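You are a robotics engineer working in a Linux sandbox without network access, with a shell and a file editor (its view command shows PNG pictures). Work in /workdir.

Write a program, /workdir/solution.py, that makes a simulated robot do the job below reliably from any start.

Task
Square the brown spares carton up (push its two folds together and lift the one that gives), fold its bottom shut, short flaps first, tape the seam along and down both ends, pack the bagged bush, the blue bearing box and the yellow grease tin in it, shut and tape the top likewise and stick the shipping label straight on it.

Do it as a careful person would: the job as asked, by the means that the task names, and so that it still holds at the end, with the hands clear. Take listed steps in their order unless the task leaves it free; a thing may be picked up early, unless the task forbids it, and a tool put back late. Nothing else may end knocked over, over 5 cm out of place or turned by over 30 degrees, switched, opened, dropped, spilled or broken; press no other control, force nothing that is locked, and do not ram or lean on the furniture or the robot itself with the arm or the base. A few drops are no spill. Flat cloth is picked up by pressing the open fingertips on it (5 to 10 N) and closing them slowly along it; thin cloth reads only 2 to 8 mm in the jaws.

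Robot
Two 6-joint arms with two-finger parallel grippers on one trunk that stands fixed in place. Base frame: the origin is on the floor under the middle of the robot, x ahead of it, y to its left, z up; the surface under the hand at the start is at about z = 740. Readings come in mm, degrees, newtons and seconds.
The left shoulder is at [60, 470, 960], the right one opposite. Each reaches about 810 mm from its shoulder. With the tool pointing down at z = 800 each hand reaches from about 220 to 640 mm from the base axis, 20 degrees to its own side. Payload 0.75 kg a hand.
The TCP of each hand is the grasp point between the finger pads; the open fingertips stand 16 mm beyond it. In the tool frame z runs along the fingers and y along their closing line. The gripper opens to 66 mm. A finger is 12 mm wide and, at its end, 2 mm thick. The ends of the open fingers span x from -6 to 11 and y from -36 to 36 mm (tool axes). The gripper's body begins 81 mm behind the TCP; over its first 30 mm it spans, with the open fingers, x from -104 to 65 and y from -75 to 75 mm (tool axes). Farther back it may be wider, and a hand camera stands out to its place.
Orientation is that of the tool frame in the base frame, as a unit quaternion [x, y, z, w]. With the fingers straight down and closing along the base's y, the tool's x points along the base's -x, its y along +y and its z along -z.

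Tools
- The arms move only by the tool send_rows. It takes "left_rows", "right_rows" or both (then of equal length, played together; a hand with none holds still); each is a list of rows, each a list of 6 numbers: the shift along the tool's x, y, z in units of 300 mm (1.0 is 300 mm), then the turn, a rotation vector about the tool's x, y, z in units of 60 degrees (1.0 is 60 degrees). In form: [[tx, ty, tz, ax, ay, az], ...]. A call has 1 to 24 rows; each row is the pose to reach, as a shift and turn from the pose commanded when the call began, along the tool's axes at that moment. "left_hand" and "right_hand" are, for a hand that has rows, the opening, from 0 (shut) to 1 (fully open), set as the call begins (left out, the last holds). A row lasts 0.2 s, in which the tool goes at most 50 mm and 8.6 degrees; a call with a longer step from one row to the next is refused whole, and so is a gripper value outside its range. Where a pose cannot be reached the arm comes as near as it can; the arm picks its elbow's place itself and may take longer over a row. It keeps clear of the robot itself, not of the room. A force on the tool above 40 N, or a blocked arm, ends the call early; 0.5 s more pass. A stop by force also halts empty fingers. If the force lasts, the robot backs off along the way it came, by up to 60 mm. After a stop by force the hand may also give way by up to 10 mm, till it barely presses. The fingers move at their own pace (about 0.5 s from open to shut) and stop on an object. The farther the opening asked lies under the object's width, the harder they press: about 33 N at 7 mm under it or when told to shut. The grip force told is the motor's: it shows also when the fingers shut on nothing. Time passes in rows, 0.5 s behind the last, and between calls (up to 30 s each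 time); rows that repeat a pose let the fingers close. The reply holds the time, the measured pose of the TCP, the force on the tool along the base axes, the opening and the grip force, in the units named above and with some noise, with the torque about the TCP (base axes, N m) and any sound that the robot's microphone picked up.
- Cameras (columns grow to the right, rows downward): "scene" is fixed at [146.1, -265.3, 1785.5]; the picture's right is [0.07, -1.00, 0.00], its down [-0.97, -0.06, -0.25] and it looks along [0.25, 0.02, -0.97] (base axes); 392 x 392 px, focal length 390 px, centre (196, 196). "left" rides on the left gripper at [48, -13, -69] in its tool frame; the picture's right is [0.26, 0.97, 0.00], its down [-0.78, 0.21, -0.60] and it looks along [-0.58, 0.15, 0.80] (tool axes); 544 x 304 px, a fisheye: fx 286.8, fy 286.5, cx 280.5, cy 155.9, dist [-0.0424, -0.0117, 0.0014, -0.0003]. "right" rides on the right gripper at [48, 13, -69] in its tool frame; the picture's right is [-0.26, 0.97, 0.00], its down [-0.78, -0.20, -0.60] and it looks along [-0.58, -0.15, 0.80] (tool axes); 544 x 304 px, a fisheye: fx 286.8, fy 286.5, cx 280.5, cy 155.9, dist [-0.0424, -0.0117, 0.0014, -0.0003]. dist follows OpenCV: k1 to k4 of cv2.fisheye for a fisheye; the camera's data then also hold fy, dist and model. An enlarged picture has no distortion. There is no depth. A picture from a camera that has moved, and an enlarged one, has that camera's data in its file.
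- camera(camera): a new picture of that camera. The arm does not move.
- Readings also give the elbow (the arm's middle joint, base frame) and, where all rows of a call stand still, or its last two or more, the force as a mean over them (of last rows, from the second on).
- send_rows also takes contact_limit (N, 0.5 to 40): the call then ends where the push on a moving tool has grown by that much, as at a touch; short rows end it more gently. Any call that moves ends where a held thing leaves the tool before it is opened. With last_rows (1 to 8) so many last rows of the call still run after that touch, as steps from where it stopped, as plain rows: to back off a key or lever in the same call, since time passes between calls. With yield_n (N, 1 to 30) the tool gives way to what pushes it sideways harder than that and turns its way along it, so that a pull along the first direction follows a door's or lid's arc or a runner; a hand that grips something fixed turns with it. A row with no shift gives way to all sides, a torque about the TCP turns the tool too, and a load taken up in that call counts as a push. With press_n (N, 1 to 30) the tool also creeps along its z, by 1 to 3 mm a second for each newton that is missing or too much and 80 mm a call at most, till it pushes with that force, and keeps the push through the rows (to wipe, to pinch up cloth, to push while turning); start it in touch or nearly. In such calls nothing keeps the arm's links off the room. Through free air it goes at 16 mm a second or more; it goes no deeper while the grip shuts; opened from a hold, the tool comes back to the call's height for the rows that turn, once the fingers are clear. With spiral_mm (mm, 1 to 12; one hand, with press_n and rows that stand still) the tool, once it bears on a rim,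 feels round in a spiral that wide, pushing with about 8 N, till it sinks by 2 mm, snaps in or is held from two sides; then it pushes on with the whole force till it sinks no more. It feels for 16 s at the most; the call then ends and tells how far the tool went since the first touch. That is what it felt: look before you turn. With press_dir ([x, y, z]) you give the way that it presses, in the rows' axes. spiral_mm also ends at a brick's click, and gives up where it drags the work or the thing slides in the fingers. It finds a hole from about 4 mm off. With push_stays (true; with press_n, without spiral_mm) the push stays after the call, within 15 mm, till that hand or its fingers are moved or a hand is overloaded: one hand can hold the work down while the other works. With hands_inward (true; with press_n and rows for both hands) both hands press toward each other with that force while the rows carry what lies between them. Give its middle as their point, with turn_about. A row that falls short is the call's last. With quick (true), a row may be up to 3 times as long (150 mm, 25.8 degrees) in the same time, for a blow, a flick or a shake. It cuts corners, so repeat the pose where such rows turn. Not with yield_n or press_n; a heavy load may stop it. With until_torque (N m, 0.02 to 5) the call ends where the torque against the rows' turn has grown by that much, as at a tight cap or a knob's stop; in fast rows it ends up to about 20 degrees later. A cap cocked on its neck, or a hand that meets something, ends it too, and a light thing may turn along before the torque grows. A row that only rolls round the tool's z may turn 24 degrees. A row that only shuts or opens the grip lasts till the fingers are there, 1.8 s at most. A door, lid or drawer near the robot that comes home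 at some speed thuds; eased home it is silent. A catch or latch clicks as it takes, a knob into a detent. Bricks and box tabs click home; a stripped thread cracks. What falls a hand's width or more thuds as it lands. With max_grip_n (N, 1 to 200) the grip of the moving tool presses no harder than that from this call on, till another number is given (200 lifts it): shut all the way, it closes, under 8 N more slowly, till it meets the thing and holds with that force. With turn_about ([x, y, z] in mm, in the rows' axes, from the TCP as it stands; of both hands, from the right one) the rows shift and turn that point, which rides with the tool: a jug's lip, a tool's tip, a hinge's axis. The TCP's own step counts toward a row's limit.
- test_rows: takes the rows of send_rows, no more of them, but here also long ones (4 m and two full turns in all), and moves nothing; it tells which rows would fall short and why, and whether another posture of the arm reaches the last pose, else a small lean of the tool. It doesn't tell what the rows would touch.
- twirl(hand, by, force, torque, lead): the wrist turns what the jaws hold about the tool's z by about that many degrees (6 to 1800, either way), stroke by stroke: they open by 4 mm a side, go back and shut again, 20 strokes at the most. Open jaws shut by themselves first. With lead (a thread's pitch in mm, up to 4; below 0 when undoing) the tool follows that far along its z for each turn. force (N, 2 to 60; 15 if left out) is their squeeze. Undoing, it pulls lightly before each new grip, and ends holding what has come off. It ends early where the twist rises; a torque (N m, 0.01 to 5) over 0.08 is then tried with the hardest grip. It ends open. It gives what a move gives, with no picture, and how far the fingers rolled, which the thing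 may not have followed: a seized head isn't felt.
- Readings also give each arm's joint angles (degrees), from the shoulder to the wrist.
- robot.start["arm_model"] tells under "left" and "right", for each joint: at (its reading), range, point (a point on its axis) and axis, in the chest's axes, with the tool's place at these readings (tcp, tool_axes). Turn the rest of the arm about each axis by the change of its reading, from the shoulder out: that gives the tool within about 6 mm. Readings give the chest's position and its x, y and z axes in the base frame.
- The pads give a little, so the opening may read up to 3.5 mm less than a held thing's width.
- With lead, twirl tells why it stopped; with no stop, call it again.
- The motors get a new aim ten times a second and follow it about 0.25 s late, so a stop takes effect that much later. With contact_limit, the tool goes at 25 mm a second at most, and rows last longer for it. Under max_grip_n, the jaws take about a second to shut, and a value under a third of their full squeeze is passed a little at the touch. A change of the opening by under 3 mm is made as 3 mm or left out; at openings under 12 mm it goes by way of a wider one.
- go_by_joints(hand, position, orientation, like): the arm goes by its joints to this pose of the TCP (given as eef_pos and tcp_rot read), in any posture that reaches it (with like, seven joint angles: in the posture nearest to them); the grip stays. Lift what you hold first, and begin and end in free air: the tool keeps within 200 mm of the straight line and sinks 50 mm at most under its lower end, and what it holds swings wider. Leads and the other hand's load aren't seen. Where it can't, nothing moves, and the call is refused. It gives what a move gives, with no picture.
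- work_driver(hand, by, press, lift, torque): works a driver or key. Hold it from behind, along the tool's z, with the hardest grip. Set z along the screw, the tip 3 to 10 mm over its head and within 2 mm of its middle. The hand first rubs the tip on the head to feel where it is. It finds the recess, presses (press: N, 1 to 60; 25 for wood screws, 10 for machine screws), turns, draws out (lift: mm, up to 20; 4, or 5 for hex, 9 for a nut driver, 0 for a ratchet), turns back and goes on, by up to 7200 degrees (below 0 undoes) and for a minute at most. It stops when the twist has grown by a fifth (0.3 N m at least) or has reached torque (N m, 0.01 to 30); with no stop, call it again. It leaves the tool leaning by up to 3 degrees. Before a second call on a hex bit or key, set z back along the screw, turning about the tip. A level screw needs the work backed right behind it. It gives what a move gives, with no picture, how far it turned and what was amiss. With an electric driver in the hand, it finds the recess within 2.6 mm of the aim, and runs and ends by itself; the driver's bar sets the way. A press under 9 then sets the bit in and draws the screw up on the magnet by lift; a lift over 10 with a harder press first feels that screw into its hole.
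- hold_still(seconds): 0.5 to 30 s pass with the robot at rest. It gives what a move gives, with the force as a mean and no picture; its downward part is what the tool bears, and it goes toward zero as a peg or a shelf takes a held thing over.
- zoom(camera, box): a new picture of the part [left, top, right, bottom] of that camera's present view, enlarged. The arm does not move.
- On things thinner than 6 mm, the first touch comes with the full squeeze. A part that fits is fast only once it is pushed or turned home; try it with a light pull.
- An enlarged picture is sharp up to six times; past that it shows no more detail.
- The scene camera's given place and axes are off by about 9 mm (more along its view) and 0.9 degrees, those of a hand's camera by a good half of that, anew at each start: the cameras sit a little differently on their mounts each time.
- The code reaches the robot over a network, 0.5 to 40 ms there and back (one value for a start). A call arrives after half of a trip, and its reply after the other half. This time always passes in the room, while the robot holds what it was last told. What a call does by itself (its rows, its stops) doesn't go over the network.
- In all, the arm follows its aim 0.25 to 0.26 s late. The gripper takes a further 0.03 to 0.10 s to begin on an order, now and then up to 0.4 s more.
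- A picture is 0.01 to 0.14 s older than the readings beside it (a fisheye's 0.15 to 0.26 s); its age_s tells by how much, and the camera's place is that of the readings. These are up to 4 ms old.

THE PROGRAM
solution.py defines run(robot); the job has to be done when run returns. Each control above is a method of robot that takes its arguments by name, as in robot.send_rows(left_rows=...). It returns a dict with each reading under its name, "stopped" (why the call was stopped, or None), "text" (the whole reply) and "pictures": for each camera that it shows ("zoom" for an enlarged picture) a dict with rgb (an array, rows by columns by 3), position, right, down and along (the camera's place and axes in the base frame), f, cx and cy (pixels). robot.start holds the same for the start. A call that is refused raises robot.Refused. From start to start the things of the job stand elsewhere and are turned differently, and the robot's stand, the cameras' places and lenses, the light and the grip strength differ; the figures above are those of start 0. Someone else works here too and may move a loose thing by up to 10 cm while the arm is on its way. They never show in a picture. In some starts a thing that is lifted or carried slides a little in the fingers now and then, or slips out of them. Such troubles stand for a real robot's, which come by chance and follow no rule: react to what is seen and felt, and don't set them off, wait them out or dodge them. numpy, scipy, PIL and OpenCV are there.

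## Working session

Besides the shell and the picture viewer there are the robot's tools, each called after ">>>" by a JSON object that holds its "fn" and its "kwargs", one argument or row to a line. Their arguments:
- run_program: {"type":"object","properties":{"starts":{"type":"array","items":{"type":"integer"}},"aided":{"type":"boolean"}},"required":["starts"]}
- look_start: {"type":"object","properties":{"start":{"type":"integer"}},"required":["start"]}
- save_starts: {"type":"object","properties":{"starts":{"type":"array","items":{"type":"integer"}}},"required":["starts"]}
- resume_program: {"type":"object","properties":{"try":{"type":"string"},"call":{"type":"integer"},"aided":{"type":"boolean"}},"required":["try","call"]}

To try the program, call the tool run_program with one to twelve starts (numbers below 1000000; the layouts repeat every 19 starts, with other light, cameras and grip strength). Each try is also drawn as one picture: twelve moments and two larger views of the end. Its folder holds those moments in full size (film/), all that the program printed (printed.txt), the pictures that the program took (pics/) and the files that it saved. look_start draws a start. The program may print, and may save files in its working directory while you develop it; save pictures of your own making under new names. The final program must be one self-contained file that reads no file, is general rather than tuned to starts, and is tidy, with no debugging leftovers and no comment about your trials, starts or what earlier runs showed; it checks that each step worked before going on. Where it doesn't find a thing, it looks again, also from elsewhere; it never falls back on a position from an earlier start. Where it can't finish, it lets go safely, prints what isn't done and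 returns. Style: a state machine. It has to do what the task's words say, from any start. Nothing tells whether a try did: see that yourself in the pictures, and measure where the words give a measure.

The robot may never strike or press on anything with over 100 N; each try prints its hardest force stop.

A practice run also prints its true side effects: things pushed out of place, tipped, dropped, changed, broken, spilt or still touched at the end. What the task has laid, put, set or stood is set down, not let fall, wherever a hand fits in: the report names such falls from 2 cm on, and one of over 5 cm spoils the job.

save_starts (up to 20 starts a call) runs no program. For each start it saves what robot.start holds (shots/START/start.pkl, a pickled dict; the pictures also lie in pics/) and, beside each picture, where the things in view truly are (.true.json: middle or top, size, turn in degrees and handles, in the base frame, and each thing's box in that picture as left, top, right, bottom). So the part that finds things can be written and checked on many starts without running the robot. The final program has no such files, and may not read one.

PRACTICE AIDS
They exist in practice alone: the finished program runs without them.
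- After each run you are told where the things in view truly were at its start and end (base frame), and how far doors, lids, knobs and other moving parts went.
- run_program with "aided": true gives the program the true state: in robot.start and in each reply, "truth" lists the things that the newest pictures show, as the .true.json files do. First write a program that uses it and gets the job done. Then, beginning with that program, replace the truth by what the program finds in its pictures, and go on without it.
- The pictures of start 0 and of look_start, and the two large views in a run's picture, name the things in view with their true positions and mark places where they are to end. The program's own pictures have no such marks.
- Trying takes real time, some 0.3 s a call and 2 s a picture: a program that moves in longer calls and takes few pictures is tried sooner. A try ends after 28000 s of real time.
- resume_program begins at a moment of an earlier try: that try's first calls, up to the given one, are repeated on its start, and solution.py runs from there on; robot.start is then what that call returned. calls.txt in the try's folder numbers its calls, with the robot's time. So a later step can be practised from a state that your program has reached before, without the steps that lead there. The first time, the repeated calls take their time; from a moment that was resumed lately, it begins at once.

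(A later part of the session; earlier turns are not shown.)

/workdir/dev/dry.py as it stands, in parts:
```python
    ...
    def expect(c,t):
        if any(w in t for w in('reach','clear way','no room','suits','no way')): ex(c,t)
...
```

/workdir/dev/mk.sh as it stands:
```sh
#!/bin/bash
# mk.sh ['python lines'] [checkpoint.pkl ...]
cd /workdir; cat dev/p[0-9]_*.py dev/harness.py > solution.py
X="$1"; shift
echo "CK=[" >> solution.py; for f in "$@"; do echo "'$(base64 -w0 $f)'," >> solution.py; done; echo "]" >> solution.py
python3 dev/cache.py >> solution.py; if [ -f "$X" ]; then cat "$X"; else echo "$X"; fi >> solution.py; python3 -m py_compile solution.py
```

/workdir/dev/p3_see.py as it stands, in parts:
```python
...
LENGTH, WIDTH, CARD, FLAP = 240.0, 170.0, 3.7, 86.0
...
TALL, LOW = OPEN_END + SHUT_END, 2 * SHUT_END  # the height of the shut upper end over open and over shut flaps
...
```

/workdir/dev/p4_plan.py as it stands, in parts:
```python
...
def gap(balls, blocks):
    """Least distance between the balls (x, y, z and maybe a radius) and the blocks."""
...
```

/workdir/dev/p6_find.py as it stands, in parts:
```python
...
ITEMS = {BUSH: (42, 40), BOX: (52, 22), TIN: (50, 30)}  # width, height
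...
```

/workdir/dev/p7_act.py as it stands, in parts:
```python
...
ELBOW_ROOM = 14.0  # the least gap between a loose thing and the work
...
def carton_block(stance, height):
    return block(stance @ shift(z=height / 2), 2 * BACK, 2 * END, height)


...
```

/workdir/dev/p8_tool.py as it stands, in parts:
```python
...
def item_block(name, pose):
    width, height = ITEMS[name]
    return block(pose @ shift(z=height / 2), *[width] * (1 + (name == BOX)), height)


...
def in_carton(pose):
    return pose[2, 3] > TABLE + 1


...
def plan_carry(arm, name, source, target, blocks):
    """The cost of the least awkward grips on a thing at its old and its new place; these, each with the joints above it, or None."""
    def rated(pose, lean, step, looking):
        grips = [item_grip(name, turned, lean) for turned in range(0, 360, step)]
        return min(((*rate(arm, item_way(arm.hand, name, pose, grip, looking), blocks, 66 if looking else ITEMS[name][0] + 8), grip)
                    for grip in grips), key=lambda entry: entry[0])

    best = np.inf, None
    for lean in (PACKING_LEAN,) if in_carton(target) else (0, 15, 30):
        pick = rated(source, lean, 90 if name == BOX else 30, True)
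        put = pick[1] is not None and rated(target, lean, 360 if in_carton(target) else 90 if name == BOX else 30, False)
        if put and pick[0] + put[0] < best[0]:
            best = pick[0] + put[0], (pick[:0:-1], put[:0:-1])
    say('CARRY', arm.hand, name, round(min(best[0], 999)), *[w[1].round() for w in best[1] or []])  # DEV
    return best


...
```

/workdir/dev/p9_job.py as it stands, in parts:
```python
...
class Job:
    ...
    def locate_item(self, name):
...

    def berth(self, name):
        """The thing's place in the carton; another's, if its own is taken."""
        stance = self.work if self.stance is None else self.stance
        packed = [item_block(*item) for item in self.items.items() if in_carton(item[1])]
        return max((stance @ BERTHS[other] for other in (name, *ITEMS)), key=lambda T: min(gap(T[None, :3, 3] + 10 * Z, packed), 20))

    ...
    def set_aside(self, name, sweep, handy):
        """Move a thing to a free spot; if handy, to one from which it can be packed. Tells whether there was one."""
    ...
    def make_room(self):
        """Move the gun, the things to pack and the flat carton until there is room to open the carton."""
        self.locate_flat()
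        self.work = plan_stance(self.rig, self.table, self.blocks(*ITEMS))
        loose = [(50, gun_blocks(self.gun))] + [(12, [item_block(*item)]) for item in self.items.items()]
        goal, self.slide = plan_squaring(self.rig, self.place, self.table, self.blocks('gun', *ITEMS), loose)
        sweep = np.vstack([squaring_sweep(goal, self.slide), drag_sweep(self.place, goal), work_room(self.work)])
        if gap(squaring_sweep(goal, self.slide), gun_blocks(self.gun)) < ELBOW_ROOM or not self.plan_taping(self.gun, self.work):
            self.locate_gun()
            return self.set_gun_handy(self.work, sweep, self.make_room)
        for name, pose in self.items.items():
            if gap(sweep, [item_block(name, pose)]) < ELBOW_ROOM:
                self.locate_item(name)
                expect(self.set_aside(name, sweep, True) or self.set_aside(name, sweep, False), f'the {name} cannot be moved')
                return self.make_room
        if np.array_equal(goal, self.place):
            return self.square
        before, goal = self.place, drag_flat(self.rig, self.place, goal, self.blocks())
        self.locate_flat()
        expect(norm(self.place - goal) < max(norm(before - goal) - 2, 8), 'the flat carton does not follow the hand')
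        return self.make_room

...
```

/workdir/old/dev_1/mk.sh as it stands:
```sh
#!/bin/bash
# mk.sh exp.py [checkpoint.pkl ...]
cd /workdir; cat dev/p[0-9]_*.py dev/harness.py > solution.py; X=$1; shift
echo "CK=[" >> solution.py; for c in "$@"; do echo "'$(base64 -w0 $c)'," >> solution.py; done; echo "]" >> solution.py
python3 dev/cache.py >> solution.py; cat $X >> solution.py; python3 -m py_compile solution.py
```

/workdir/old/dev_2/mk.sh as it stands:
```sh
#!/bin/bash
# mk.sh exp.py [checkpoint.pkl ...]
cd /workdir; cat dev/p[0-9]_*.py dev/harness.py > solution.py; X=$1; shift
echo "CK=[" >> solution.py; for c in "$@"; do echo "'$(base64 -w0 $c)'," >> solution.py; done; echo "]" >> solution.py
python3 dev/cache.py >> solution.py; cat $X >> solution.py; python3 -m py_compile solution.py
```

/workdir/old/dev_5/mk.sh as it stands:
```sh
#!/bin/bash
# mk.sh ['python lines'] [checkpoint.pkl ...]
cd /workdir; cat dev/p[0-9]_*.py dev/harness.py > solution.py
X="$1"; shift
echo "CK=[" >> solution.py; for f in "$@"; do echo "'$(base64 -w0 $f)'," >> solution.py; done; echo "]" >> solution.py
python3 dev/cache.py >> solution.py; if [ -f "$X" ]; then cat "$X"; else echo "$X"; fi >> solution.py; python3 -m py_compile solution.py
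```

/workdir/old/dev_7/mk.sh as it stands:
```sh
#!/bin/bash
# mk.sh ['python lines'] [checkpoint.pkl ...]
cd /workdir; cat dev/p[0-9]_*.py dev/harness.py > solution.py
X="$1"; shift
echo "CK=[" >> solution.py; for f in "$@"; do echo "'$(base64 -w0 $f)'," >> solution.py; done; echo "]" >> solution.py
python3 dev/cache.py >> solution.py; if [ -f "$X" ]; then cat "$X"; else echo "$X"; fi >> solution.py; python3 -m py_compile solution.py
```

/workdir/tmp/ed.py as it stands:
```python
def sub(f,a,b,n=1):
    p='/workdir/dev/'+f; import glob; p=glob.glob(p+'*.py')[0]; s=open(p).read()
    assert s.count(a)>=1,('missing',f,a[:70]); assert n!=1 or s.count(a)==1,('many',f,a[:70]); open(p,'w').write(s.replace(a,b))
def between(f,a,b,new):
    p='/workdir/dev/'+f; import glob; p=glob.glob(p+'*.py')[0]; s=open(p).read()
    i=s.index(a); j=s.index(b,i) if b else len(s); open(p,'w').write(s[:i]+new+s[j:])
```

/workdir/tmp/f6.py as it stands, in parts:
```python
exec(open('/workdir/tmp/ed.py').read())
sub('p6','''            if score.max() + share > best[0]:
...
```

```bash
cd /workdir && cat > tmp/e.py <<'E'
exec(open('/workdir/tmp/ed.py').read())
sub('p8',"if in_carton(target) else (0, 15, 30):","if in_carton(target) else (0, 15, 30, 45):")
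sub('p9',"""            if gap(sweep, [item_block(name, pose)]) < ELBOW_ROOM:
                self.locate_item(name)
                expect(self.set_aside(name, sweep, True) or self.set_aside(name, sweep, False), f'the {name} cannot be moved')
                return self.make_room
""","""            in_the_way = gap(sweep, [item_block(name, pose)]) < ELBOW_ROOM
            if in_the_way or self.walled_in(name):
                self.locate_item(name)
                if self.set_aside(name, sweep, True) or self.set_aside(name, sweep, False):
                    return self.make_room
                expect(not in_the_way, f'the {name} cannot be moved')
""")
sub('p9',"""    def berth(self, name):""","""    def walled_in(self, name):
        \"\"\"Whether the standing carton would leave the hands hardly any room to take the thing.\"\"\"
        blocks = self.blocks(*ITEMS) + [carton_block(self.work, LOW + FLAP)]
        return all(plan_carry(arm, name, self.items[name], self.items[name], blocks)[0] > 160 for arm in self.rig.arm.values())

    def berth(self, name):""")
E
python3 tmp/e.py && dev/mk.sh '' && timeout 570 python3 dev/dry.py 7,6,14,17,2 | grep -vE "^(PLAN|STANCE|LABEL|CHOSE|NUDGE)" | cut -c1-200
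```

```text
---- 7
ASIDE bagged bush right [479.  24.] [320.  40.] True
ASIDE yellow grease tin left [444. 146.] [320.  80.] True
END t 793 calls 497 [] {}
---- 6
ASIDE bagged bush left [402.   0.] [340.  80.] True
ASIDE blue bearing box left [260.  67.] [300.  80.] True
ASIDE yellow grease tin left [333. 157.] [320.  80.] True
END t 822 calls 519 [] {}
---- 14
ASIDE blue bearing box left [340.  -8.] [320.  80.] True
ASIDE yellow grease tin left [468. 214.] [320.  80.] True
END t 815 calls 513 [] {}
---- 17
ASIDE bagged bush left [307. -25.] [280. 100.] True
ASIDE blue bearing box left [303. 199.] [300. 120.] True
END t 826 calls 517 [] {}
---- 2
ASIDE blue bearing box left [318.   8.] [260. 160.] True
ASIDE yellow grease tin left [414. 170.] [320.  80.] True
END t 872 calls 560 [] {}
```

```bash
cd /workdir && dev/mk.sh 'CACHE=False' && rm -rf old/dev_7 && cp -r dev old/dev_7
```

```text
(no output)
```

>>> {"fn": "run_program", "kwargs": {
  "starts": [29,30,31,34,37,26,130,135],
  "aided": true
}}

```text
start 29: the program ran to its end; ended at 1254 s after 740 calls; force stops 0; side effects: none; picture: runs/091_start29/film.png
truly, at the start (base frame, mm): bagged bush middle [431.0, 41.0, 760.0], turned -36.0 degrees; brown spares carton inside top [425.0, -245.0, 828.0], turned -90.0 degrees; blue bearing box middle [551.0, 107.0, 751.0], turned -136.0 degrees; yellow grease tin middle [454.0, 125.0, 755.0], turned -27.0 degrees; shipping label middle [600.0, -20.0, 815.0], turned -90.0 degrees; green tote tag middle [370.0, 555.0, 783.0], turned -90.0 degrees; divider stand middle [483.0, 590.0, 753.0], turned -90.0 degrees; cross divider middle [535.0, 614.0, 768.0], turned 0.0 degrees; cross divider middle [535.0, 566.0, 768.0], turned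 0.0 degrees; cross divider middle [535.0, 518.0, 768.0], turned 0.0 degrees; brown spares carton back wall middle [470.0, -415.0, 752.0], turned to 178.0 degrees (shut 90.0, open 0.0); brown spares carton back bottom flap middle [376.0, -415.0, 752.0], turned to 0.0 degrees (shut 90.0, open 0.0); brown spares carton back top flap middle [564.0, -415.0, 752.0], turned to 0.0 degrees (shut 90.0, open 0.0); brown spares carton front bottom flap middle [376.0, -245.0, 742.0], turned to 0.0 degrees (shut 90.0, open 0.0); brown spares carton left wall middle [470.0, -210.0, 749.0], turned to 2.0 degrees (shut 90.0, open 0.0); brown spares carton left bottom flap middle [380.0, -210.0, 749.0], turned to 0.0 degrees (shut 90.0, open 0.0)
truly, at the end (base frame, mm): brown spares carton middle [479.0, -129.0, 792.0], turned -58.0 degrees; yellow grease tin middle [395.0, -222.0, 761.0], turned -135.0 degrees; shipping label middle [600.0, -20.0, 815.0], turned -90.0 degrees; green tote tag middle [370.0, 555.0, 783.0], turned -90.0 degrees; cross divider middle [535.0, 518.0, 768.0], turned 0.0 degrees; divider stand middle [483.0, 590.0, 753.0], turned -90.0 degrees; cross divider middle [535.0, 566.0, 768.0], turned 0.0 degrees; cross divider middle [535.0, 614.0, 768.0], turned 0.0 degrees
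truly, parts that move: brown spares carton back wall turns from 90 (shut) to 0 (open) degrees: 178 at the start, 45 to 178 on the way, 92.3 at the end; brown spares carton back bottom flap turns from 90 (shut) to 0 (open) degrees: 0 at the start, 0 to 90.3 on the way, 90 at the end; brown spares carton back top flap turns from 90 (shut) to 0 (open) degrees: 0 at the start, 0 to 90.3 on the way, 53.4 at the end; brown spares carton front bottom flap turns from 90 (shut) to 0 (open) degrees: 0 at the start, -0.1 to 90.3 on the way, 90 at the end; brown spares carton left wall turns from 90 (shut) to 0 (open) degrees: 2 at the start, 2 to 135.1 on the way, 87.7 at the end; brown spares carton left bottom flap turns from 90 (shut) to 0 (open) degrees: 0 at the start, 0 to 172 on the way, 89.7 at the end; brown spares carton front top flap turns from 90 (shut) to 0 (open) degrees: 0 at the start, 0 to 90.3 on the way, 53.4 at the end; brown spares carton left top flap turns from 90 (shut) to 0 (open) degrees: 0 at the start, 0 to 172 on the way, 90.7 at the end
pack: stopped in row 5 (left hand): the held thing left the tool; the commanded pose is now the measured one
take_gun: stopped in row 15 (right hand): the held thing left the tool; the commanded pose is now the measured one
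place_gun: the right arm finds no clear way to do it
place_gun: the right arm finds no clear way to do it
place_gun: the right arm finds no clear way to do it
place_gun: the right arm finds no clear way to do it
place_gun: the right arm finds no clear way to do it
ready_gun: the right arm finds no clear way to do it
place_gun: the right arm finds no clear way to do it
ready_gun: the right arm finds no clear way to do it
place_gun: the right arm finds no clear way to do it
ready_gun: the right arm finds no clear way to do it
place_gun: the right arm finds no clear way to do it
ready_gun: the right arm finds no clear way to do it
place_gun: the right arm finds no clear way to do it
ready_gun: the right arm finds no clear way to do it
Not done: shut and tape its top; stick the label on

start 30: the program ran to its end; ended at 920 s after 559 calls; force stops 0; side effects: none; picture: runs/091_start30/film.png
truly, at the start (base frame, mm): brown spares carton middle [453.0, -194.0, 742.0], turned -89.0 degrees; bagged bush middle [462.0, 65.0, 760.0], turned 175.0 degrees; brown spares carton inside top [408.0, -195.0, 828.0], turned -89.0 degrees; blue bearing box middle [306.0, 42.0, 751.0], turned -150.0 degrees; yellow grease tin middle [328.0, 161.0, 755.0], turned -43.0 degrees; shipping label middle [588.0, 9.0, 815.0], turned -71.0 degrees; brown spares carton left bottom flap middle [362.0, -161.0, 749.0], turned to 0.0 degrees (shut 90.0, open 0.0); brown spares carton front bottom flap middle [359.0, -196.0, 742.0], turned to 0.0 degrees (shut 90.0, open 0.0); brown spares carton left wall middle [452.0, -159.0, 749.0], turned to 2.0 degrees (shut 90.0, open 0.0); brown spares carton back bottom flap middle [362.0, -366.0, 752.0], turned to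 0.0 degrees (shut 90.0, open 0.0); brown spares carton left top flap middle [542.0, -157.0, 749.0], turned to 0.0 degrees (shut 90.0, open 0.0); brown spares carton back wall middle [456.0, -364.0, 752.0], turned to 178.0 degrees (shut 90.0, open 0.0); brown spares carton front top flap middle [547.0, -192.0, 742.0], turned to 0.0 degrees (shut 90.0, open 0.0); brown spares carton back top flap middle [550.0, -362.0, 752.0], turned to 0.0 degrees (shut 90.0, open 0.0); label feeder middle [612.0, 17.0, 777.0], turned -71.0 degrees
truly, at the end (base frame, mm): brown spares carton middle [461.0, -139.0, 792.0], turned -60.0 degrees; shipping label middle [428.0, -173.0, 845.0], turned -147.0 degrees
truly, parts that move: brown spares carton left bottom flap turns from 90 (shut) to 0 (open) degrees: 0 at the start, 0 to 172 on the way, 89.7 at the end; brown spares carton front bottom flap turns from 90 (shut) to 0 (open) degrees: 0 at the start, 0 to 90.3 on the way, 90 at the end; brown spares carton left wall turns from 90 (shut) to 0 (open) degrees: 2 at the start, 2 to 135.1 on the way, 88 at the end; brown spares carton back bottom flap turns from 90 (shut) to 0 (open) degrees: 0 at the start, 0 to 90.3 on the way, 90 at the end; brown spares carton left top flap turns from 90 (shut) to 0 (open) degrees: 0 at the start, 0 to 172 on the way, 91.6 at the end; brown spares carton back wall turns from 90 (shut) to 0 (open) degrees: 178 at the start, 45 to 178 on the way, 92 at the end; brown spares carton front top flap turns from 90 (shut) to 0 (open) degrees: 0 at the start, -0.2 to 90.3 on the way, 90.3 at the end; brown spares carton back top flap turns from 90 (shut) to 0 (open) degrees: 0 at the start, 0 to 90.3 on the way, 89.7 at the end
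pack: the jaws missed the yellow grease tin
Done.

start 31: the program ran to its end; ended at 194 s after 136 calls; force stops 1, the hardest at 40 N; side effects: none; picture: runs/091_start31/film.png
truly, at the start (base frame, mm): brown spares carton middle [278.0, -240.0, 742.0], turned -89.0 degrees; bagged bush middle [275.0, 37.0, 760.0], turned -65.0 degrees; brown spares carton inside top [233.0, -241.0, 828.0], turned -89.0 degrees; blue bearing box middle [240.0, 118.0, 751.0], turned -20.0 degrees; yellow grease tin middle [332.0, 224.0, 755.0], turned 155.0 degrees; shipping label middle [378.0, 24.0, 815.0], turned -74.0 degrees; brown spares carton back top flap middle [376.0, -407.0, 752.0], turned to 0.0 degrees (shut 90.0, open 0.0); brown spares carton back wall middle [282.0, -410.0, 752.0], turned to 178.0 degrees (shut 90.0, open 0.0); carton leaflet middle [620.0, -392.0, 873.0], turned -91.0 degrees; label feeder middle [403.0, 31.0, 777.0], turned -74.0 degrees; brown spares carton front top flap middle [372.0, -237.0, 742.0], turned to 0.0 degrees (shut 90.0, open 0.0); red tape gun middle [341.0, -632.0, 769.0], turned 31.0 degrees; brown spares carton back bottom flap middle [188.0, -412.0, 752.0], turned to 0.0 degrees (shut 90.0, open 0.0); brown spares carton left top flap middle [367.0, -202.0, 749.0], turned to 0.0 degrees (shut 90.0, open 0.0); brown spares carton left wall middle [277.0, -205.0, 749.0], turned to 2.0 degrees (shut 90.0, open 0.0); brown spares carton front bottom flap middle [184.0, -242.0, 742.0], turned to 0.0 degrees (shut 90.0, open 0.0)
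truly, at the end (base frame, mm): brown spares carton middle [325.0, -267.0, 742.0], turned -91.0 degrees; bagged bush middle [275.0, 37.0, 760.0], turned -65.0 degrees; brown spares carton inside top [281.0, -266.0, 828.0], turned -91.0 degrees; blue bearing box middle [240.0, 118.0, 751.0], turned -20.0 degrees; yellow grease tin middle [332.0, 224.0, 755.0], turned 155.0 degrees; shipping label middle [378.0, 24.0, 815.0], turned -74.0 degrees; green tote tag middle [220.0, 605.0, 783.0], turned -90.0 degrees; cross divider middle [385.0, 568.0, 768.0], turned 0.0 degrees; cross divider middle [385.0, 616.0, 768.0], turned 0.0 degrees; divider stand middle [333.0, 640.0, 753.0], turned -90.0 degrees; cross divider middle [385.0, 664.0, 768.0], turned 0.0 degrees; red tape gun middle [395.0, -697.0, 769.0], turned 13.0 degrees; brown spares carton right bottom flap middle [233.0, -471.0, 745.0], turned to -0.1 degrees (shut 90.0, open 0.0); brown spares carton back bottom flap middle [229.0, -436.0, 752.0], turned to 0.0 degrees (shut 90.0, open 0.0); brown spares carton right wall middle [323.0, -472.0, 745.0], turned to 2.0 degrees (shut 90.0, open 0.0); brown spares carton back wall middle [323.0, -437.0, 752.0], turned to 178.0 degrees (shut 90.0, open 0.0)
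truly, parts that move: brown spares carton back top flap turns from 90 (shut) to 0 (open) degrees: 0 at the start, 0 to 0 on the way, 0 at the end; brown spares carton back wall turns from 90 (shut) to 0 (open) degrees: 178 at the start, 136.3 to 178 on the way, 178 at the end; brown spares carton front top flap turns from 90 (shut) to 0 (open) degrees: 0 at the start, 0 to 0.4 on the way, 0.3 at the end; brown spares carton back bottom flap turns from 90 (shut) to 0 (open) degrees: 0 at the start, 0 to 0 on the way, 0 at the end; brown spares carton left top flap turns from 90 (shut) to 0 (open) degrees: 0 at the start, 0 to 0 on the way, 0 at the end; brown spares carton left wall turns from 90 (shut) to 0 (open) degrees: 2 at the start, 2 to 43.7 on the way, 2 at the end; brown spares carton front bottom flap turns from 90 (shut) to 0 (open) degrees: 0 at the start, 0 to 0.3 on the way, 0.3 at the end; brown spares carton right bottom flap turns from 90 (shut) to 0 (open) degrees: -0 at the start, -0.1 to -0 on the way, -0.1 at the end
square: stopped in row 3 (left hand): the force on the tool passed its limit at 40 N (the readings are from after the stop); the commanded pose is now the measured one
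square: the left arm finds no clear way to do it
square: the left arm finds no clear way to do it
square: the left arm finds no clear way to do it
square: the left arm finds no clear way to do it
Not done: square the carton; shut and tape its bottom; pack the bagged bush; pack the blue bearing box; pack the yellow grease tin; shut and tape its top; stick the label on

start 34: the program ran to its end; ended at 1558 s after 795 calls; force stops 4, the hardest at 44 N; side effects: spares carton back bottom is still touched; spares carton front bottom is still touched; picture: runs/091_start34/film.png
truly, at the start (base frame, mm): brown spares carton middle [320.0, -45.0, 742.0], turned -90.0 degrees; bagged bush middle [311.0, 337.0, 760.0], turned 94.0 degrees; brown spares carton inside top [275.0, -45.0, 828.0], turned -90.0 degrees; blue bearing box middle [373.0, 262.0, 751.0], turned -104.0 degrees; yellow grease tin middle [337.0, 143.0, 755.0], turned -172.0 degrees; shipping label middle [450.0, 180.0, 815.0], turned -90.0 degrees; brown spares carton left wall middle [320.0, -10.0, 749.0], turned to 2.0 degrees (shut 90.0, open 0.0); brown spares carton left top flap middle [410.0, -10.0, 749.0], turned to 0.0 degrees (shut 90.0, open 0.0); label feeder middle [476.0, 180.0, 777.0], turned -90.0 degrees; brown spares carton front top flap middle [414.0, -45.0, 742.0], turned to 0.0 degrees (shut 90.0, open 0.0); brown spares carton left bottom flap middle [230.0, -10.0, 749.0], turned to 0.0 degrees (shut 90.0, open 0.0); brown spares carton front bottom flap middle [226.0, -45.0, 742.0], turned to 0.0 degrees (shut 90.0, open 0.0); brown spares carton back wall middle [320.0, -215.0, 752.0], turned to 178.0 degrees (shut 90.0, open 0.0); brown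 spares carton back top flap middle [414.0, -215.0, 752.0], turned to 0.0 degrees (shut 90.0, open 0.0); brown spares carton back bottom flap middle [226.0, -215.0, 752.0], turned to 0.0 degrees (shut 90.0, open 0.0); carton leaflet middle [709.0, -150.0, 873.0], turned -90.0 degrees
truly, at the end (base frame, mm): brown spares carton middle [296.0, -230.0, 876.0], turned -56.0 degrees; bagged bush middle [311.0, 337.0, 760.0], turned 94.0 degrees; brown spares carton inside top [368.0, -181.0, 921.0], turned -56.0 degrees; blue bearing box middle [373.0, 262.0, 751.0], turned -104.0 degrees; yellow grease tin middle [256.0, 240.0, 755.0], turned 144.0 degrees; shipping label middle [450.0, 180.0, 815.0], turned -90.0 degrees; brown spares carton left bottom flap middle [325.0, -120.0, 923.0], turned to 90.0 degrees (shut 90.0, open 0.0); brown spares carton left wall middle [302.0, -83.0, 876.0], turned to 87.7 degrees (shut 90.0, open 0.0); brown spares carton front bottom flap middle [332.0, -206.0, 927.0], turned to 90.3 degrees (shut 90.0, open 0.0); brown spares carton back bottom flap middle [408.0, -162.0, 927.0], turned to 90.3 degrees (shut 90.0, open 0.0); red tape gun middle [532.0, -521.0, 769.0], turned 6.0 degrees; brown spares carton back wall middle [444.0, -138.0, 876.0], turned to 92.3 degrees (shut 90.0, open 0.0); brown spares carton left top flap middle [302.0, -83.0, 786.0], turned to 0.3 degrees (shut 90.0, open 0.0); brown spares carton right bottom flap middle [415.0, -248.0, 923.0], turned to 90.0 degrees (shut 90.0, open 0.0); brown spares carton front top flap middle [296.0, -230.0, 783.0], turned to 0.5 degrees (shut 90.0, open 0.0); brown spares carton back top flap middle [443.0, -138.0, 783.0], turned to 0.3 degrees (shut 90.0, open 0.0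)
truly, parts that move: brown spares carton left wall turns from 90 (shut) to 0 (open) degrees: 2 at the start, 2 to 135 on the way, 87.7 at the end; brown spares carton left top flap turns from 90 (shut) to 0 (open) degrees: 0 at the start, 0 to 1.2 on the way, 0.3 at the end; brown spares carton front top flap turns from 90 (shut) to 0 (open) degrees: 0 at the start, -0.5 to 1.8 on the way, 0.5 at the end; brown spares carton left bottom flap turns from 90 (shut) to 0 (open) degrees: 0 at the start, 0 to 172 on the way, 90 at the end; brown spares carton front bottom flap turns from 90 (shut) to 0 (open) degrees: 0 at the start, 0 to 90.3 on the way, 90.3 at the end; brown spares carton back wall turns from 90 (shut) to 0 (open) degrees: 178 at the start, 45 to 178 on the way, 92.3 at the end; brown spares carton back top flap turns from 90 (shut) to 0 (open) degrees: 0 at the start, -0.5 to 2.1 on the way, 0.3 at the end; brown spares carton back bottom flap turns from 90 (shut) to 0 (open) degrees: 0 at the start, 0 to 90.3 on the way, 90.3 at the end
make_room: stopped in row 1 (right hand): the force on the tool passed its limit at 44 N (the readings are from after the stop); the commanded pose is now the measured one
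place_gun: stopped in row 1 (right hand): the force on the tool passed its limit at 40 N (the readings are from after the stop); the commanded pose is now the measured one
place_gun: the jaws missed the tape gun's handle
place_gun: stopped in row 1 (right hand): the force on the tool passed its limit at 40 N (the readings are from after the stop); the commanded pose is now the measured one
place_gun: the jaws missed the tape gun's handle
place_gun: stopped in row 1 (right hand): the force on the tool passed its limit at 41 N (the readings are from after the stop); the commanded pose is now the measured one
tape: the tape gun has slid in the jaws
tape: the tape gun has slid in the jaws
tape: the tape gun has slid in the jaws
tape: the tape gun has slid in the jaws
tape: the tape gun has slid in the jaws
tape: the tape gun has slid in the jaws
tape: the tape gun has slid in the jaws
tape: the tape gun has slid in the jaws
tape: the tape gun has slid in the jaws
tape: the tape gun has slid in the jaws
tape: the tape gun has slid in the jaws
tape: the tape gun has slid in the jaws
tape: the tape gun has slid in the jaws
tape: the tape gun has slid in the jaws
tape: the tape gun has slid in the jaws
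tape: the tape gun has slid in the jaws
tape: the tape gun has slid in the jaws
tape: the tape gun has slid in the jaws
tape: the tape gun has slid in the jaws
tape: the tape gun has slid in the jaws
Not done: shut and tape its bottom; pack the bagged bush; pack the blue bearing box; pack the yellow grease tin; shut and tape its top; stick the label on

start 37: the program ran to its end; ended at 1491 s after 874 calls; force stops 0; side effects: none; picture: runs/091_start37/film.png
truly, at the start (base frame, mm): brown spares carton middle [380.0, -111.0, 742.0], turned -80.0 degrees; bagged bush middle [367.0, 85.0, 760.0], turned -115.0 degrees; brown spares carton inside top [336.0, -118.0, 828.0], turned -80.0 degrees; blue bearing box middle [273.0, 157.0, 751.0], turned -152.0 degrees; yellow grease tin middle [394.0, 191.0, 755.0], turned 133.0 degrees; shipping label middle [535.0, 135.0, 815.0], turned -120.0 degrees; label feeder middle [558.0, 122.0, 777.0], turned -120.0 degrees; brown spares carton left bottom flap middle [285.0, -92.0, 749.0], turned to 0.0 degrees (shut 90.0, open 0.0); brown spares carton front bottom flap middle [288.0, -127.0, 742.0], turned to 0.0 degrees (shut 90.0, open 0.0); brown spares carton left wall middle [374.0, -76.0, 749.0], turned to 2.0 degrees (shut 90.0, open 0.0); brown spares carton left top flap middle [462.0, -60.0, 749.0], turned to 0.0 degrees (shut 90.0, open 0.0); brown spares carton front top flap middle [472.0, -94.0, 742.0], turned to 0.0 degrees (shut 90.0, open 0.0); brown spares carton back bottom flap middle [318.0, -294.0, 752.0], turned to 0.0 degrees (shut 90.0, open 0.0); brown spares carton back wall middle [410.0, -278.0, 752.0], turned to 178.0 degrees (shut 90.0, open 0.0); brown spares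 carton back top flap middle [503.0, -261.0, 752.0], turned to 0.0 degrees (shut 90.0, open 0.0)
truly, at the end (base frame, mm): brown spares carton middle [430.0, -147.0, 792.0], turned -62.0 degrees; blue bearing box middle [380.0, -181.0, 756.0], turned 163.0 degrees; yellow grease tin middle [340.0, -233.0, 761.0], turned -5.0 degrees; shipping label middle [535.0, 135.0, 815.0], turned -120.0 degrees; red tape gun middle [305.0, -748.0, 776.0], turned 107.0 degrees; cross divider middle [435.0, 668.0, 768.0], turned 0.0 degrees; divider stand middle [383.0, 740.0, 753.0], turned -90.0 degrees
truly, parts that move: brown spares carton left bottom flap turns from 90 (shut) to 0 (open) degrees: 0 at the start, 0 to 172 on the way, 89.7 at the end; brown spares carton front bottom flap turns from 90 (shut) to 0 (open) degrees: 0 at the start, -1.5 to 90.3 on the way, 90 at the end; brown spares carton left wall turns from 90 (shut) to 0 (open) degrees: 2 at the start, 2 to 135.1 on the way, 88.4 at the end; brown spares carton left top flap turns from 90 (shut) to 0 (open) degrees: 0 at the start, 0 to 172 on the way, 90.1 at the end; brown spares carton front top flap turns from 90 (shut) to 0 (open) degrees: 0 at the start, 0 to 88.2 on the way, 51.9 at the end; brown spares carton back bottom flap turns from 90 (shut) to 0 (open) degrees: 0 at the start, -1.5 to 90.3 on the way, 90 at the end; brown spares carton back wall turns from 90 (shut) to 0 (open) degrees: 178 at the start, 45 to 178 on the way, 91.6 at the end; brown spares carton back top flap turns from 90 (shut) to 0 (open) degrees: 0 at the start, 0 to 90.3 on the way, 53.4 at the end
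take_gun: stopped in row 6 (right hand): the held thing left the tool; the commanded pose is now the measured one
pack: stopped in row 5 (left hand): the held thing left the tool; the commanded pose is now the measured one
take_gun: stopped in row 8 (right hand): the held thing left the tool; the commanded pose is now the measured one
place_gun: the tape gun is not to be seen
place_gun: the tape gun is not to be seen
place_gun: the tape gun is not to be seen
place_gun: the tape gun is not to be seen
place_gun: the tape gun is not to be seen
ready_gun: the tape gun is not to be seen
ready_gun: the tape gun is not to be seen
ready_gun: the tape gun is not to be seen
ready_gun: the tape gun is not to be seen
ready_gun: the tape gun is not to be seen
Not done: shut and tape its top; stick the label on

start 26: the program ran to its end; ended at 1402 s after 832 calls; force stops 0; side effects: none; picture: runs/091_start26/film.png
truly, at the start (base frame, mm): bagged bush middle [479.0, 24.0, 760.0], turned 2.0 degrees; brown spares carton inside top [375.0, -145.0, 828.0], turned -90.0 degrees; blue bearing box middle [333.0, 129.0, 751.0], turned 61.0 degrees; yellow grease tin middle [444.0, 146.0, 755.0], turned 51.0 degrees; shipping label middle [550.0, 80.0, 815.0], turned -90.0 degrees; brown spares carton back bottom flap middle [326.0, -315.0, 752.0], turned to 0.0 degrees (shut 90.0, open 0.0); brown spares carton back wall middle [420.0, -315.0, 752.0], turned to 178.0 degrees (shut 90.0, open 0.0); brown spares carton front bottom flap middle [326.0, -145.0, 742.0], turned to 0.0 degrees (shut 90.0, open 0.0); brown spares carton left bottom flap middle [330.0, -110.0, 749.0], turned to 0.0 degrees (shut 90.0, open 0.0); brown spares carton left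 wall middle [420.0, -110.0, 749.0], turned to 2.0 degrees (shut 90.0, open 0.0); brown spares carton back top flap middle [514.0, -315.0, 752.0], turned to 0.0 degrees (shut 90.0, open 0.0); brown spares carton front top flap middle [514.0, -145.0, 742.0], turned to 0.0 degrees (shut 90.0, open 0.0); brown spares carton left top flap middle [510.0, -110.0, 749.0], turned to 0.0 degrees (shut 90.0, open 0.0); label feeder middle [576.0, 80.0, 777.0], turned -90.0 degrees
truly, at the end (base frame, mm): brown spares carton middle [472.0, -143.0, 792.0], turned -58.0 degrees; shipping label middle [368.0, -218.0, 846.0], turned -148.0 degrees
truly, parts that move: brown spares carton back bottom flap turns from 90 (shut) to 0 (open) degrees: 0 at the start, 0 to 90.3 on the way, 90 at the end; brown spares carton back wall turns from 90 (shut) to 0 (open) degrees: 178 at the start, 45 to 178 on the way, 92.3 at the end; brown spares carton front bottom flap turns from 90 (shut) to 0 (open) degrees: 0 at the start, 0 to 90.3 on the way, 90 at the end; brown spares carton left bottom flap turns from 90 (shut) to 0 (open) degrees: 0 at the start, 0 to 172 on the way, 89.7 at the end; brown spares carton left wall turns from 90 (shut) to 0 (open) degrees: 2 at the start, 2 to 135 on the way, 87.7 at the end; brown spares carton back top flap turns from 90 (shut) to 0 (open) degrees: 0 at the start, 0 to 90.3 on the way, 89.7 at the end; brown spares carton front top flap turns from 90 (shut) to 0 (open) degrees: 0 at the start, -0.4 to 90.3 on the way, 90.2 at the end; brown spares carton left top flap turns from 90 (shut) to 0 (open) degrees: 0 at the start, 0 to 172 on the way, 90 at the end
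pack: the jaws missed the blue bearing box
check_tape: the tape does not cover the seam and both ends
tape: the roller does not meet the carton's end
check_tape: the tape does not cover the seam and both ends
check_tape: the tape does not cover the seam and both ends
Not done: shut and tape its top

start 130: the program ran to its end; ended at 1042 s after 615 calls; force stops 0; side effects: none; picture: runs/091_start130/film.png
truly, at the start (base frame, mm): brown spares carton middle [390.0, -258.0, 742.0], turned -87.0 degrees; bagged bush middle [390.0, -87.0, 760.0], turned 17.0 degrees; brown spares carton inside top [346.0, -260.0, 828.0], turned -87.0 degrees; blue bearing box middle [437.0, 65.0, 751.0], turned 22.0 degrees; yellow grease tin middle [299.0, -51.0, 755.0], turned 149.0 degrees; shipping label middle [589.0, -56.0, 815.0], turned -99.0 degrees; brown spares carton back bottom flap middle [306.0, -432.0, 752.0], turned to 0.0 degrees (shut 90.0, open 0.0); brown spares carton back wall middle [400.0, -427.0, 752.0], turned to 178.0 degrees (shut 90.0, open 0.0); brown spares carton front bottom flap middle [297.0, -263.0, 742.0], turned to 0.0 degrees (shut 90.0, open 0.0); brown spares carton left bottom flap middle [299.0, -227.0, 749.0], turned to 0.0 degrees (shut 90.0, open 0.0); brown spares carton left wall middle [389.0, -223.0, 749.0], turned to 2.0 degrees (shut 90.0, open 0.0); brown spares carton back top flap middle [493.0, -422.0, 752.0], turned to 0.0 degrees (shut 90.0, open 0.0); brown spares carton front top flap middle [484.0, -253.0, 742.0], turned to 0.0 degrees (shut 90.0, open 0.0); brown spares carton left top flap middle [478.0, -218.0, 749.0], turned to 0.0 degrees (shut 90.0, open 0.0); label feeder middle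 [615.0, -60.0, 777.0], turned -99.0 degrees; red tape gun middle [460.0, -621.0, 769.0], turned 30.0 degrees
truly, at the end (base frame, mm): brown spares carton middle [456.0, -132.0, 792.0], turned -60.0 degrees; shipping label middle [421.0, -158.0, 845.0], turned -146.0 degrees; red tape gun middle [465.0, -614.0, 769.0], turned 31.0 degrees
truly, parts that move: brown spares carton back bottom flap turns from 90 (shut) to 0 (open) degrees: 0 at the start, -1.5 to 90.3 on the way, 90 at the end; brown spares carton back wall turns from 90 (shut) to 0 (open) degrees: 178 at the start, 45 to 178 on the way, 92 at the end; brown spares carton front bottom flap turns from 90 (shut) to 0 (open) degrees: 0 at the start, -1.5 to 90.3 on the way, 90 at the end; brown spares carton left bottom flap turns from 90 (shut) to 0 (open) degrees: 0 at the start, 0 to 172 on the way, 89.7 at the end; brown spares carton left wall turns from 90 (shut) to 0 (open) degrees: 2 at the start, 2 to 135.1 on the way, 88 at the end; brown spares carton back top flap turns from 90 (shut) to 0 (open) degrees: 0 at the start, 0 to 90.3 on the way, 89.8 at the end; brown spares carton front top flap turns from 90 (shut) to 0 (open) degrees: 0 at the start, -0.4 to 90.3 on the way, 90.3 at the end; brown spares carton left top flap turns from 90 (shut) to 0 (open) degrees: 0 at the start, 0 to 172 on the way, 90 at the end
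Done.

start 135: the program ran to its end; ended at 1592 s after 933 calls; force stops 0; side effects: none; picture: runs/091_start135/film.png
truly, at the start (base frame, mm): brown spares carton middle [354.0, -200.0, 742.0], turned -99.0 degrees; bagged bush middle [319.0, 103.0, 760.0], turned -63.0 degrees; brown spares carton inside top [310.0, -193.0, 828.0], turned -99.0 degrees; blue bearing box middle [318.0, 8.0, 751.0], turned -166.0 degrees; yellow grease tin middle [414.0, 170.0, 755.0], turned -103.0 degrees; shipping label middle [454.0, 10.0, 815.0], turned -93.0 degrees; brown spares carton back top flap middle [420.0, -383.0, 752.0], turned to 0.0 degrees (shut 90.0, open 0.0); carton leaflet middle [643.0, -319.0, 873.0], turned -91.0 degrees; brown spares carton back wall middle [327.0, -368.0, 752.0], turned to 178.0 degrees (shut 90.0, open 0.0); brown spares carton front top flap middle [446.0, -215.0, 742.0], turned to 0.0 degrees (shut 90.0, open 0.0); label feeder middle [480.0, 9.0, 777.0], turned -93.0 degrees; brown spares carton left top flap middle [448.0, -179.0, 749.0], turned to 0.0 degrees (shut 90.0, open 0.0); brown spares carton back bottom flap middle [234.0, -353.0, 752.0], turned to 0.0 degrees (shut 90.0, open 0.0); brown spares carton left wall middle [359.0, -165.0, 749.0], turned to 2.0 degrees (shut 90.0, open 0.0); red tape gun middle [351.0, -630.0, 769.0], turned -7.0 degrees; brown spares carton front bottom flap middle [261.0, -185.0, 742.0], turned to 0.0 degrees (shut 90.0, open 0.0)
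truly, at the end (base frame, mm): brown spares carton middle [414.0, -150.0, 792.0], turned -63.0 degrees; shipping label middle [308.0, -211.0, 845.0], turned -152.0 degrees; red tape gun middle [356.0, -629.0, 769.0], turned -7.0 degrees
truly, parts that move: brown spares carton back top flap turns from 90 (shut) to 0 (open) degrees: 0 at the start, -0.1 to 90.3 on the way, 89.9 at the end; brown spares carton back wall turns from 90 (shut) to 0 (open) degrees: 178 at the start, 45 to 178 on the way, 91.8 at the end; brown spares carton front top flap turns from 90 (shut) to 0 (open) degrees: 0 at the start, 0 to 90.3 on the way, 90.2 at the end; brown spares carton left top flap turns from 90 (shut) to 0 (open) degrees: 0 at the start, 0 to 172 on the way, 90 at the end; brown spares carton back bottom flap turns from 90 (shut) to 0 (open) degrees: 0 at the start, 0 to 90.3 on the way, 90 at the end; brown spares carton left wall turns from 90 (shut) to 0 (open) degrees: 2 at the start, 2 to 135 on the way, 88.2 at the end; brown spares carton front bottom flap turns from 90 (shut) to 0 (open) degrees: 0 at the start, 0 to 90.3 on the way, 90 at the end; brown spares carton left bottom flap turns from 90 (shut) to 0 (open) degrees: 0 at the start, 0 to 172 on the way, 89.7 at the end
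make_room: the jaws missed the blue bearing box
tape: the right hand cannot reach [ 194.   69. 1028.]
check_tape: the tape does not cover the seam and both ends
tape: the tape gun has slid in the jaws
tape: the right hand cannot reach [ 196.   72. 1029.]
check_tape: the tape does not cover the seam and both ends
tape: the right hand cannot reach [ 229.   54. 1056.]
check_tape: the tape does not cover the seam and both ends
tape: the tape gun has slid in the jaws
tape: the tape gun has slid in the jaws
tape: the tape gun has slid in the jaws
Not done: shut and tape its bottom
```

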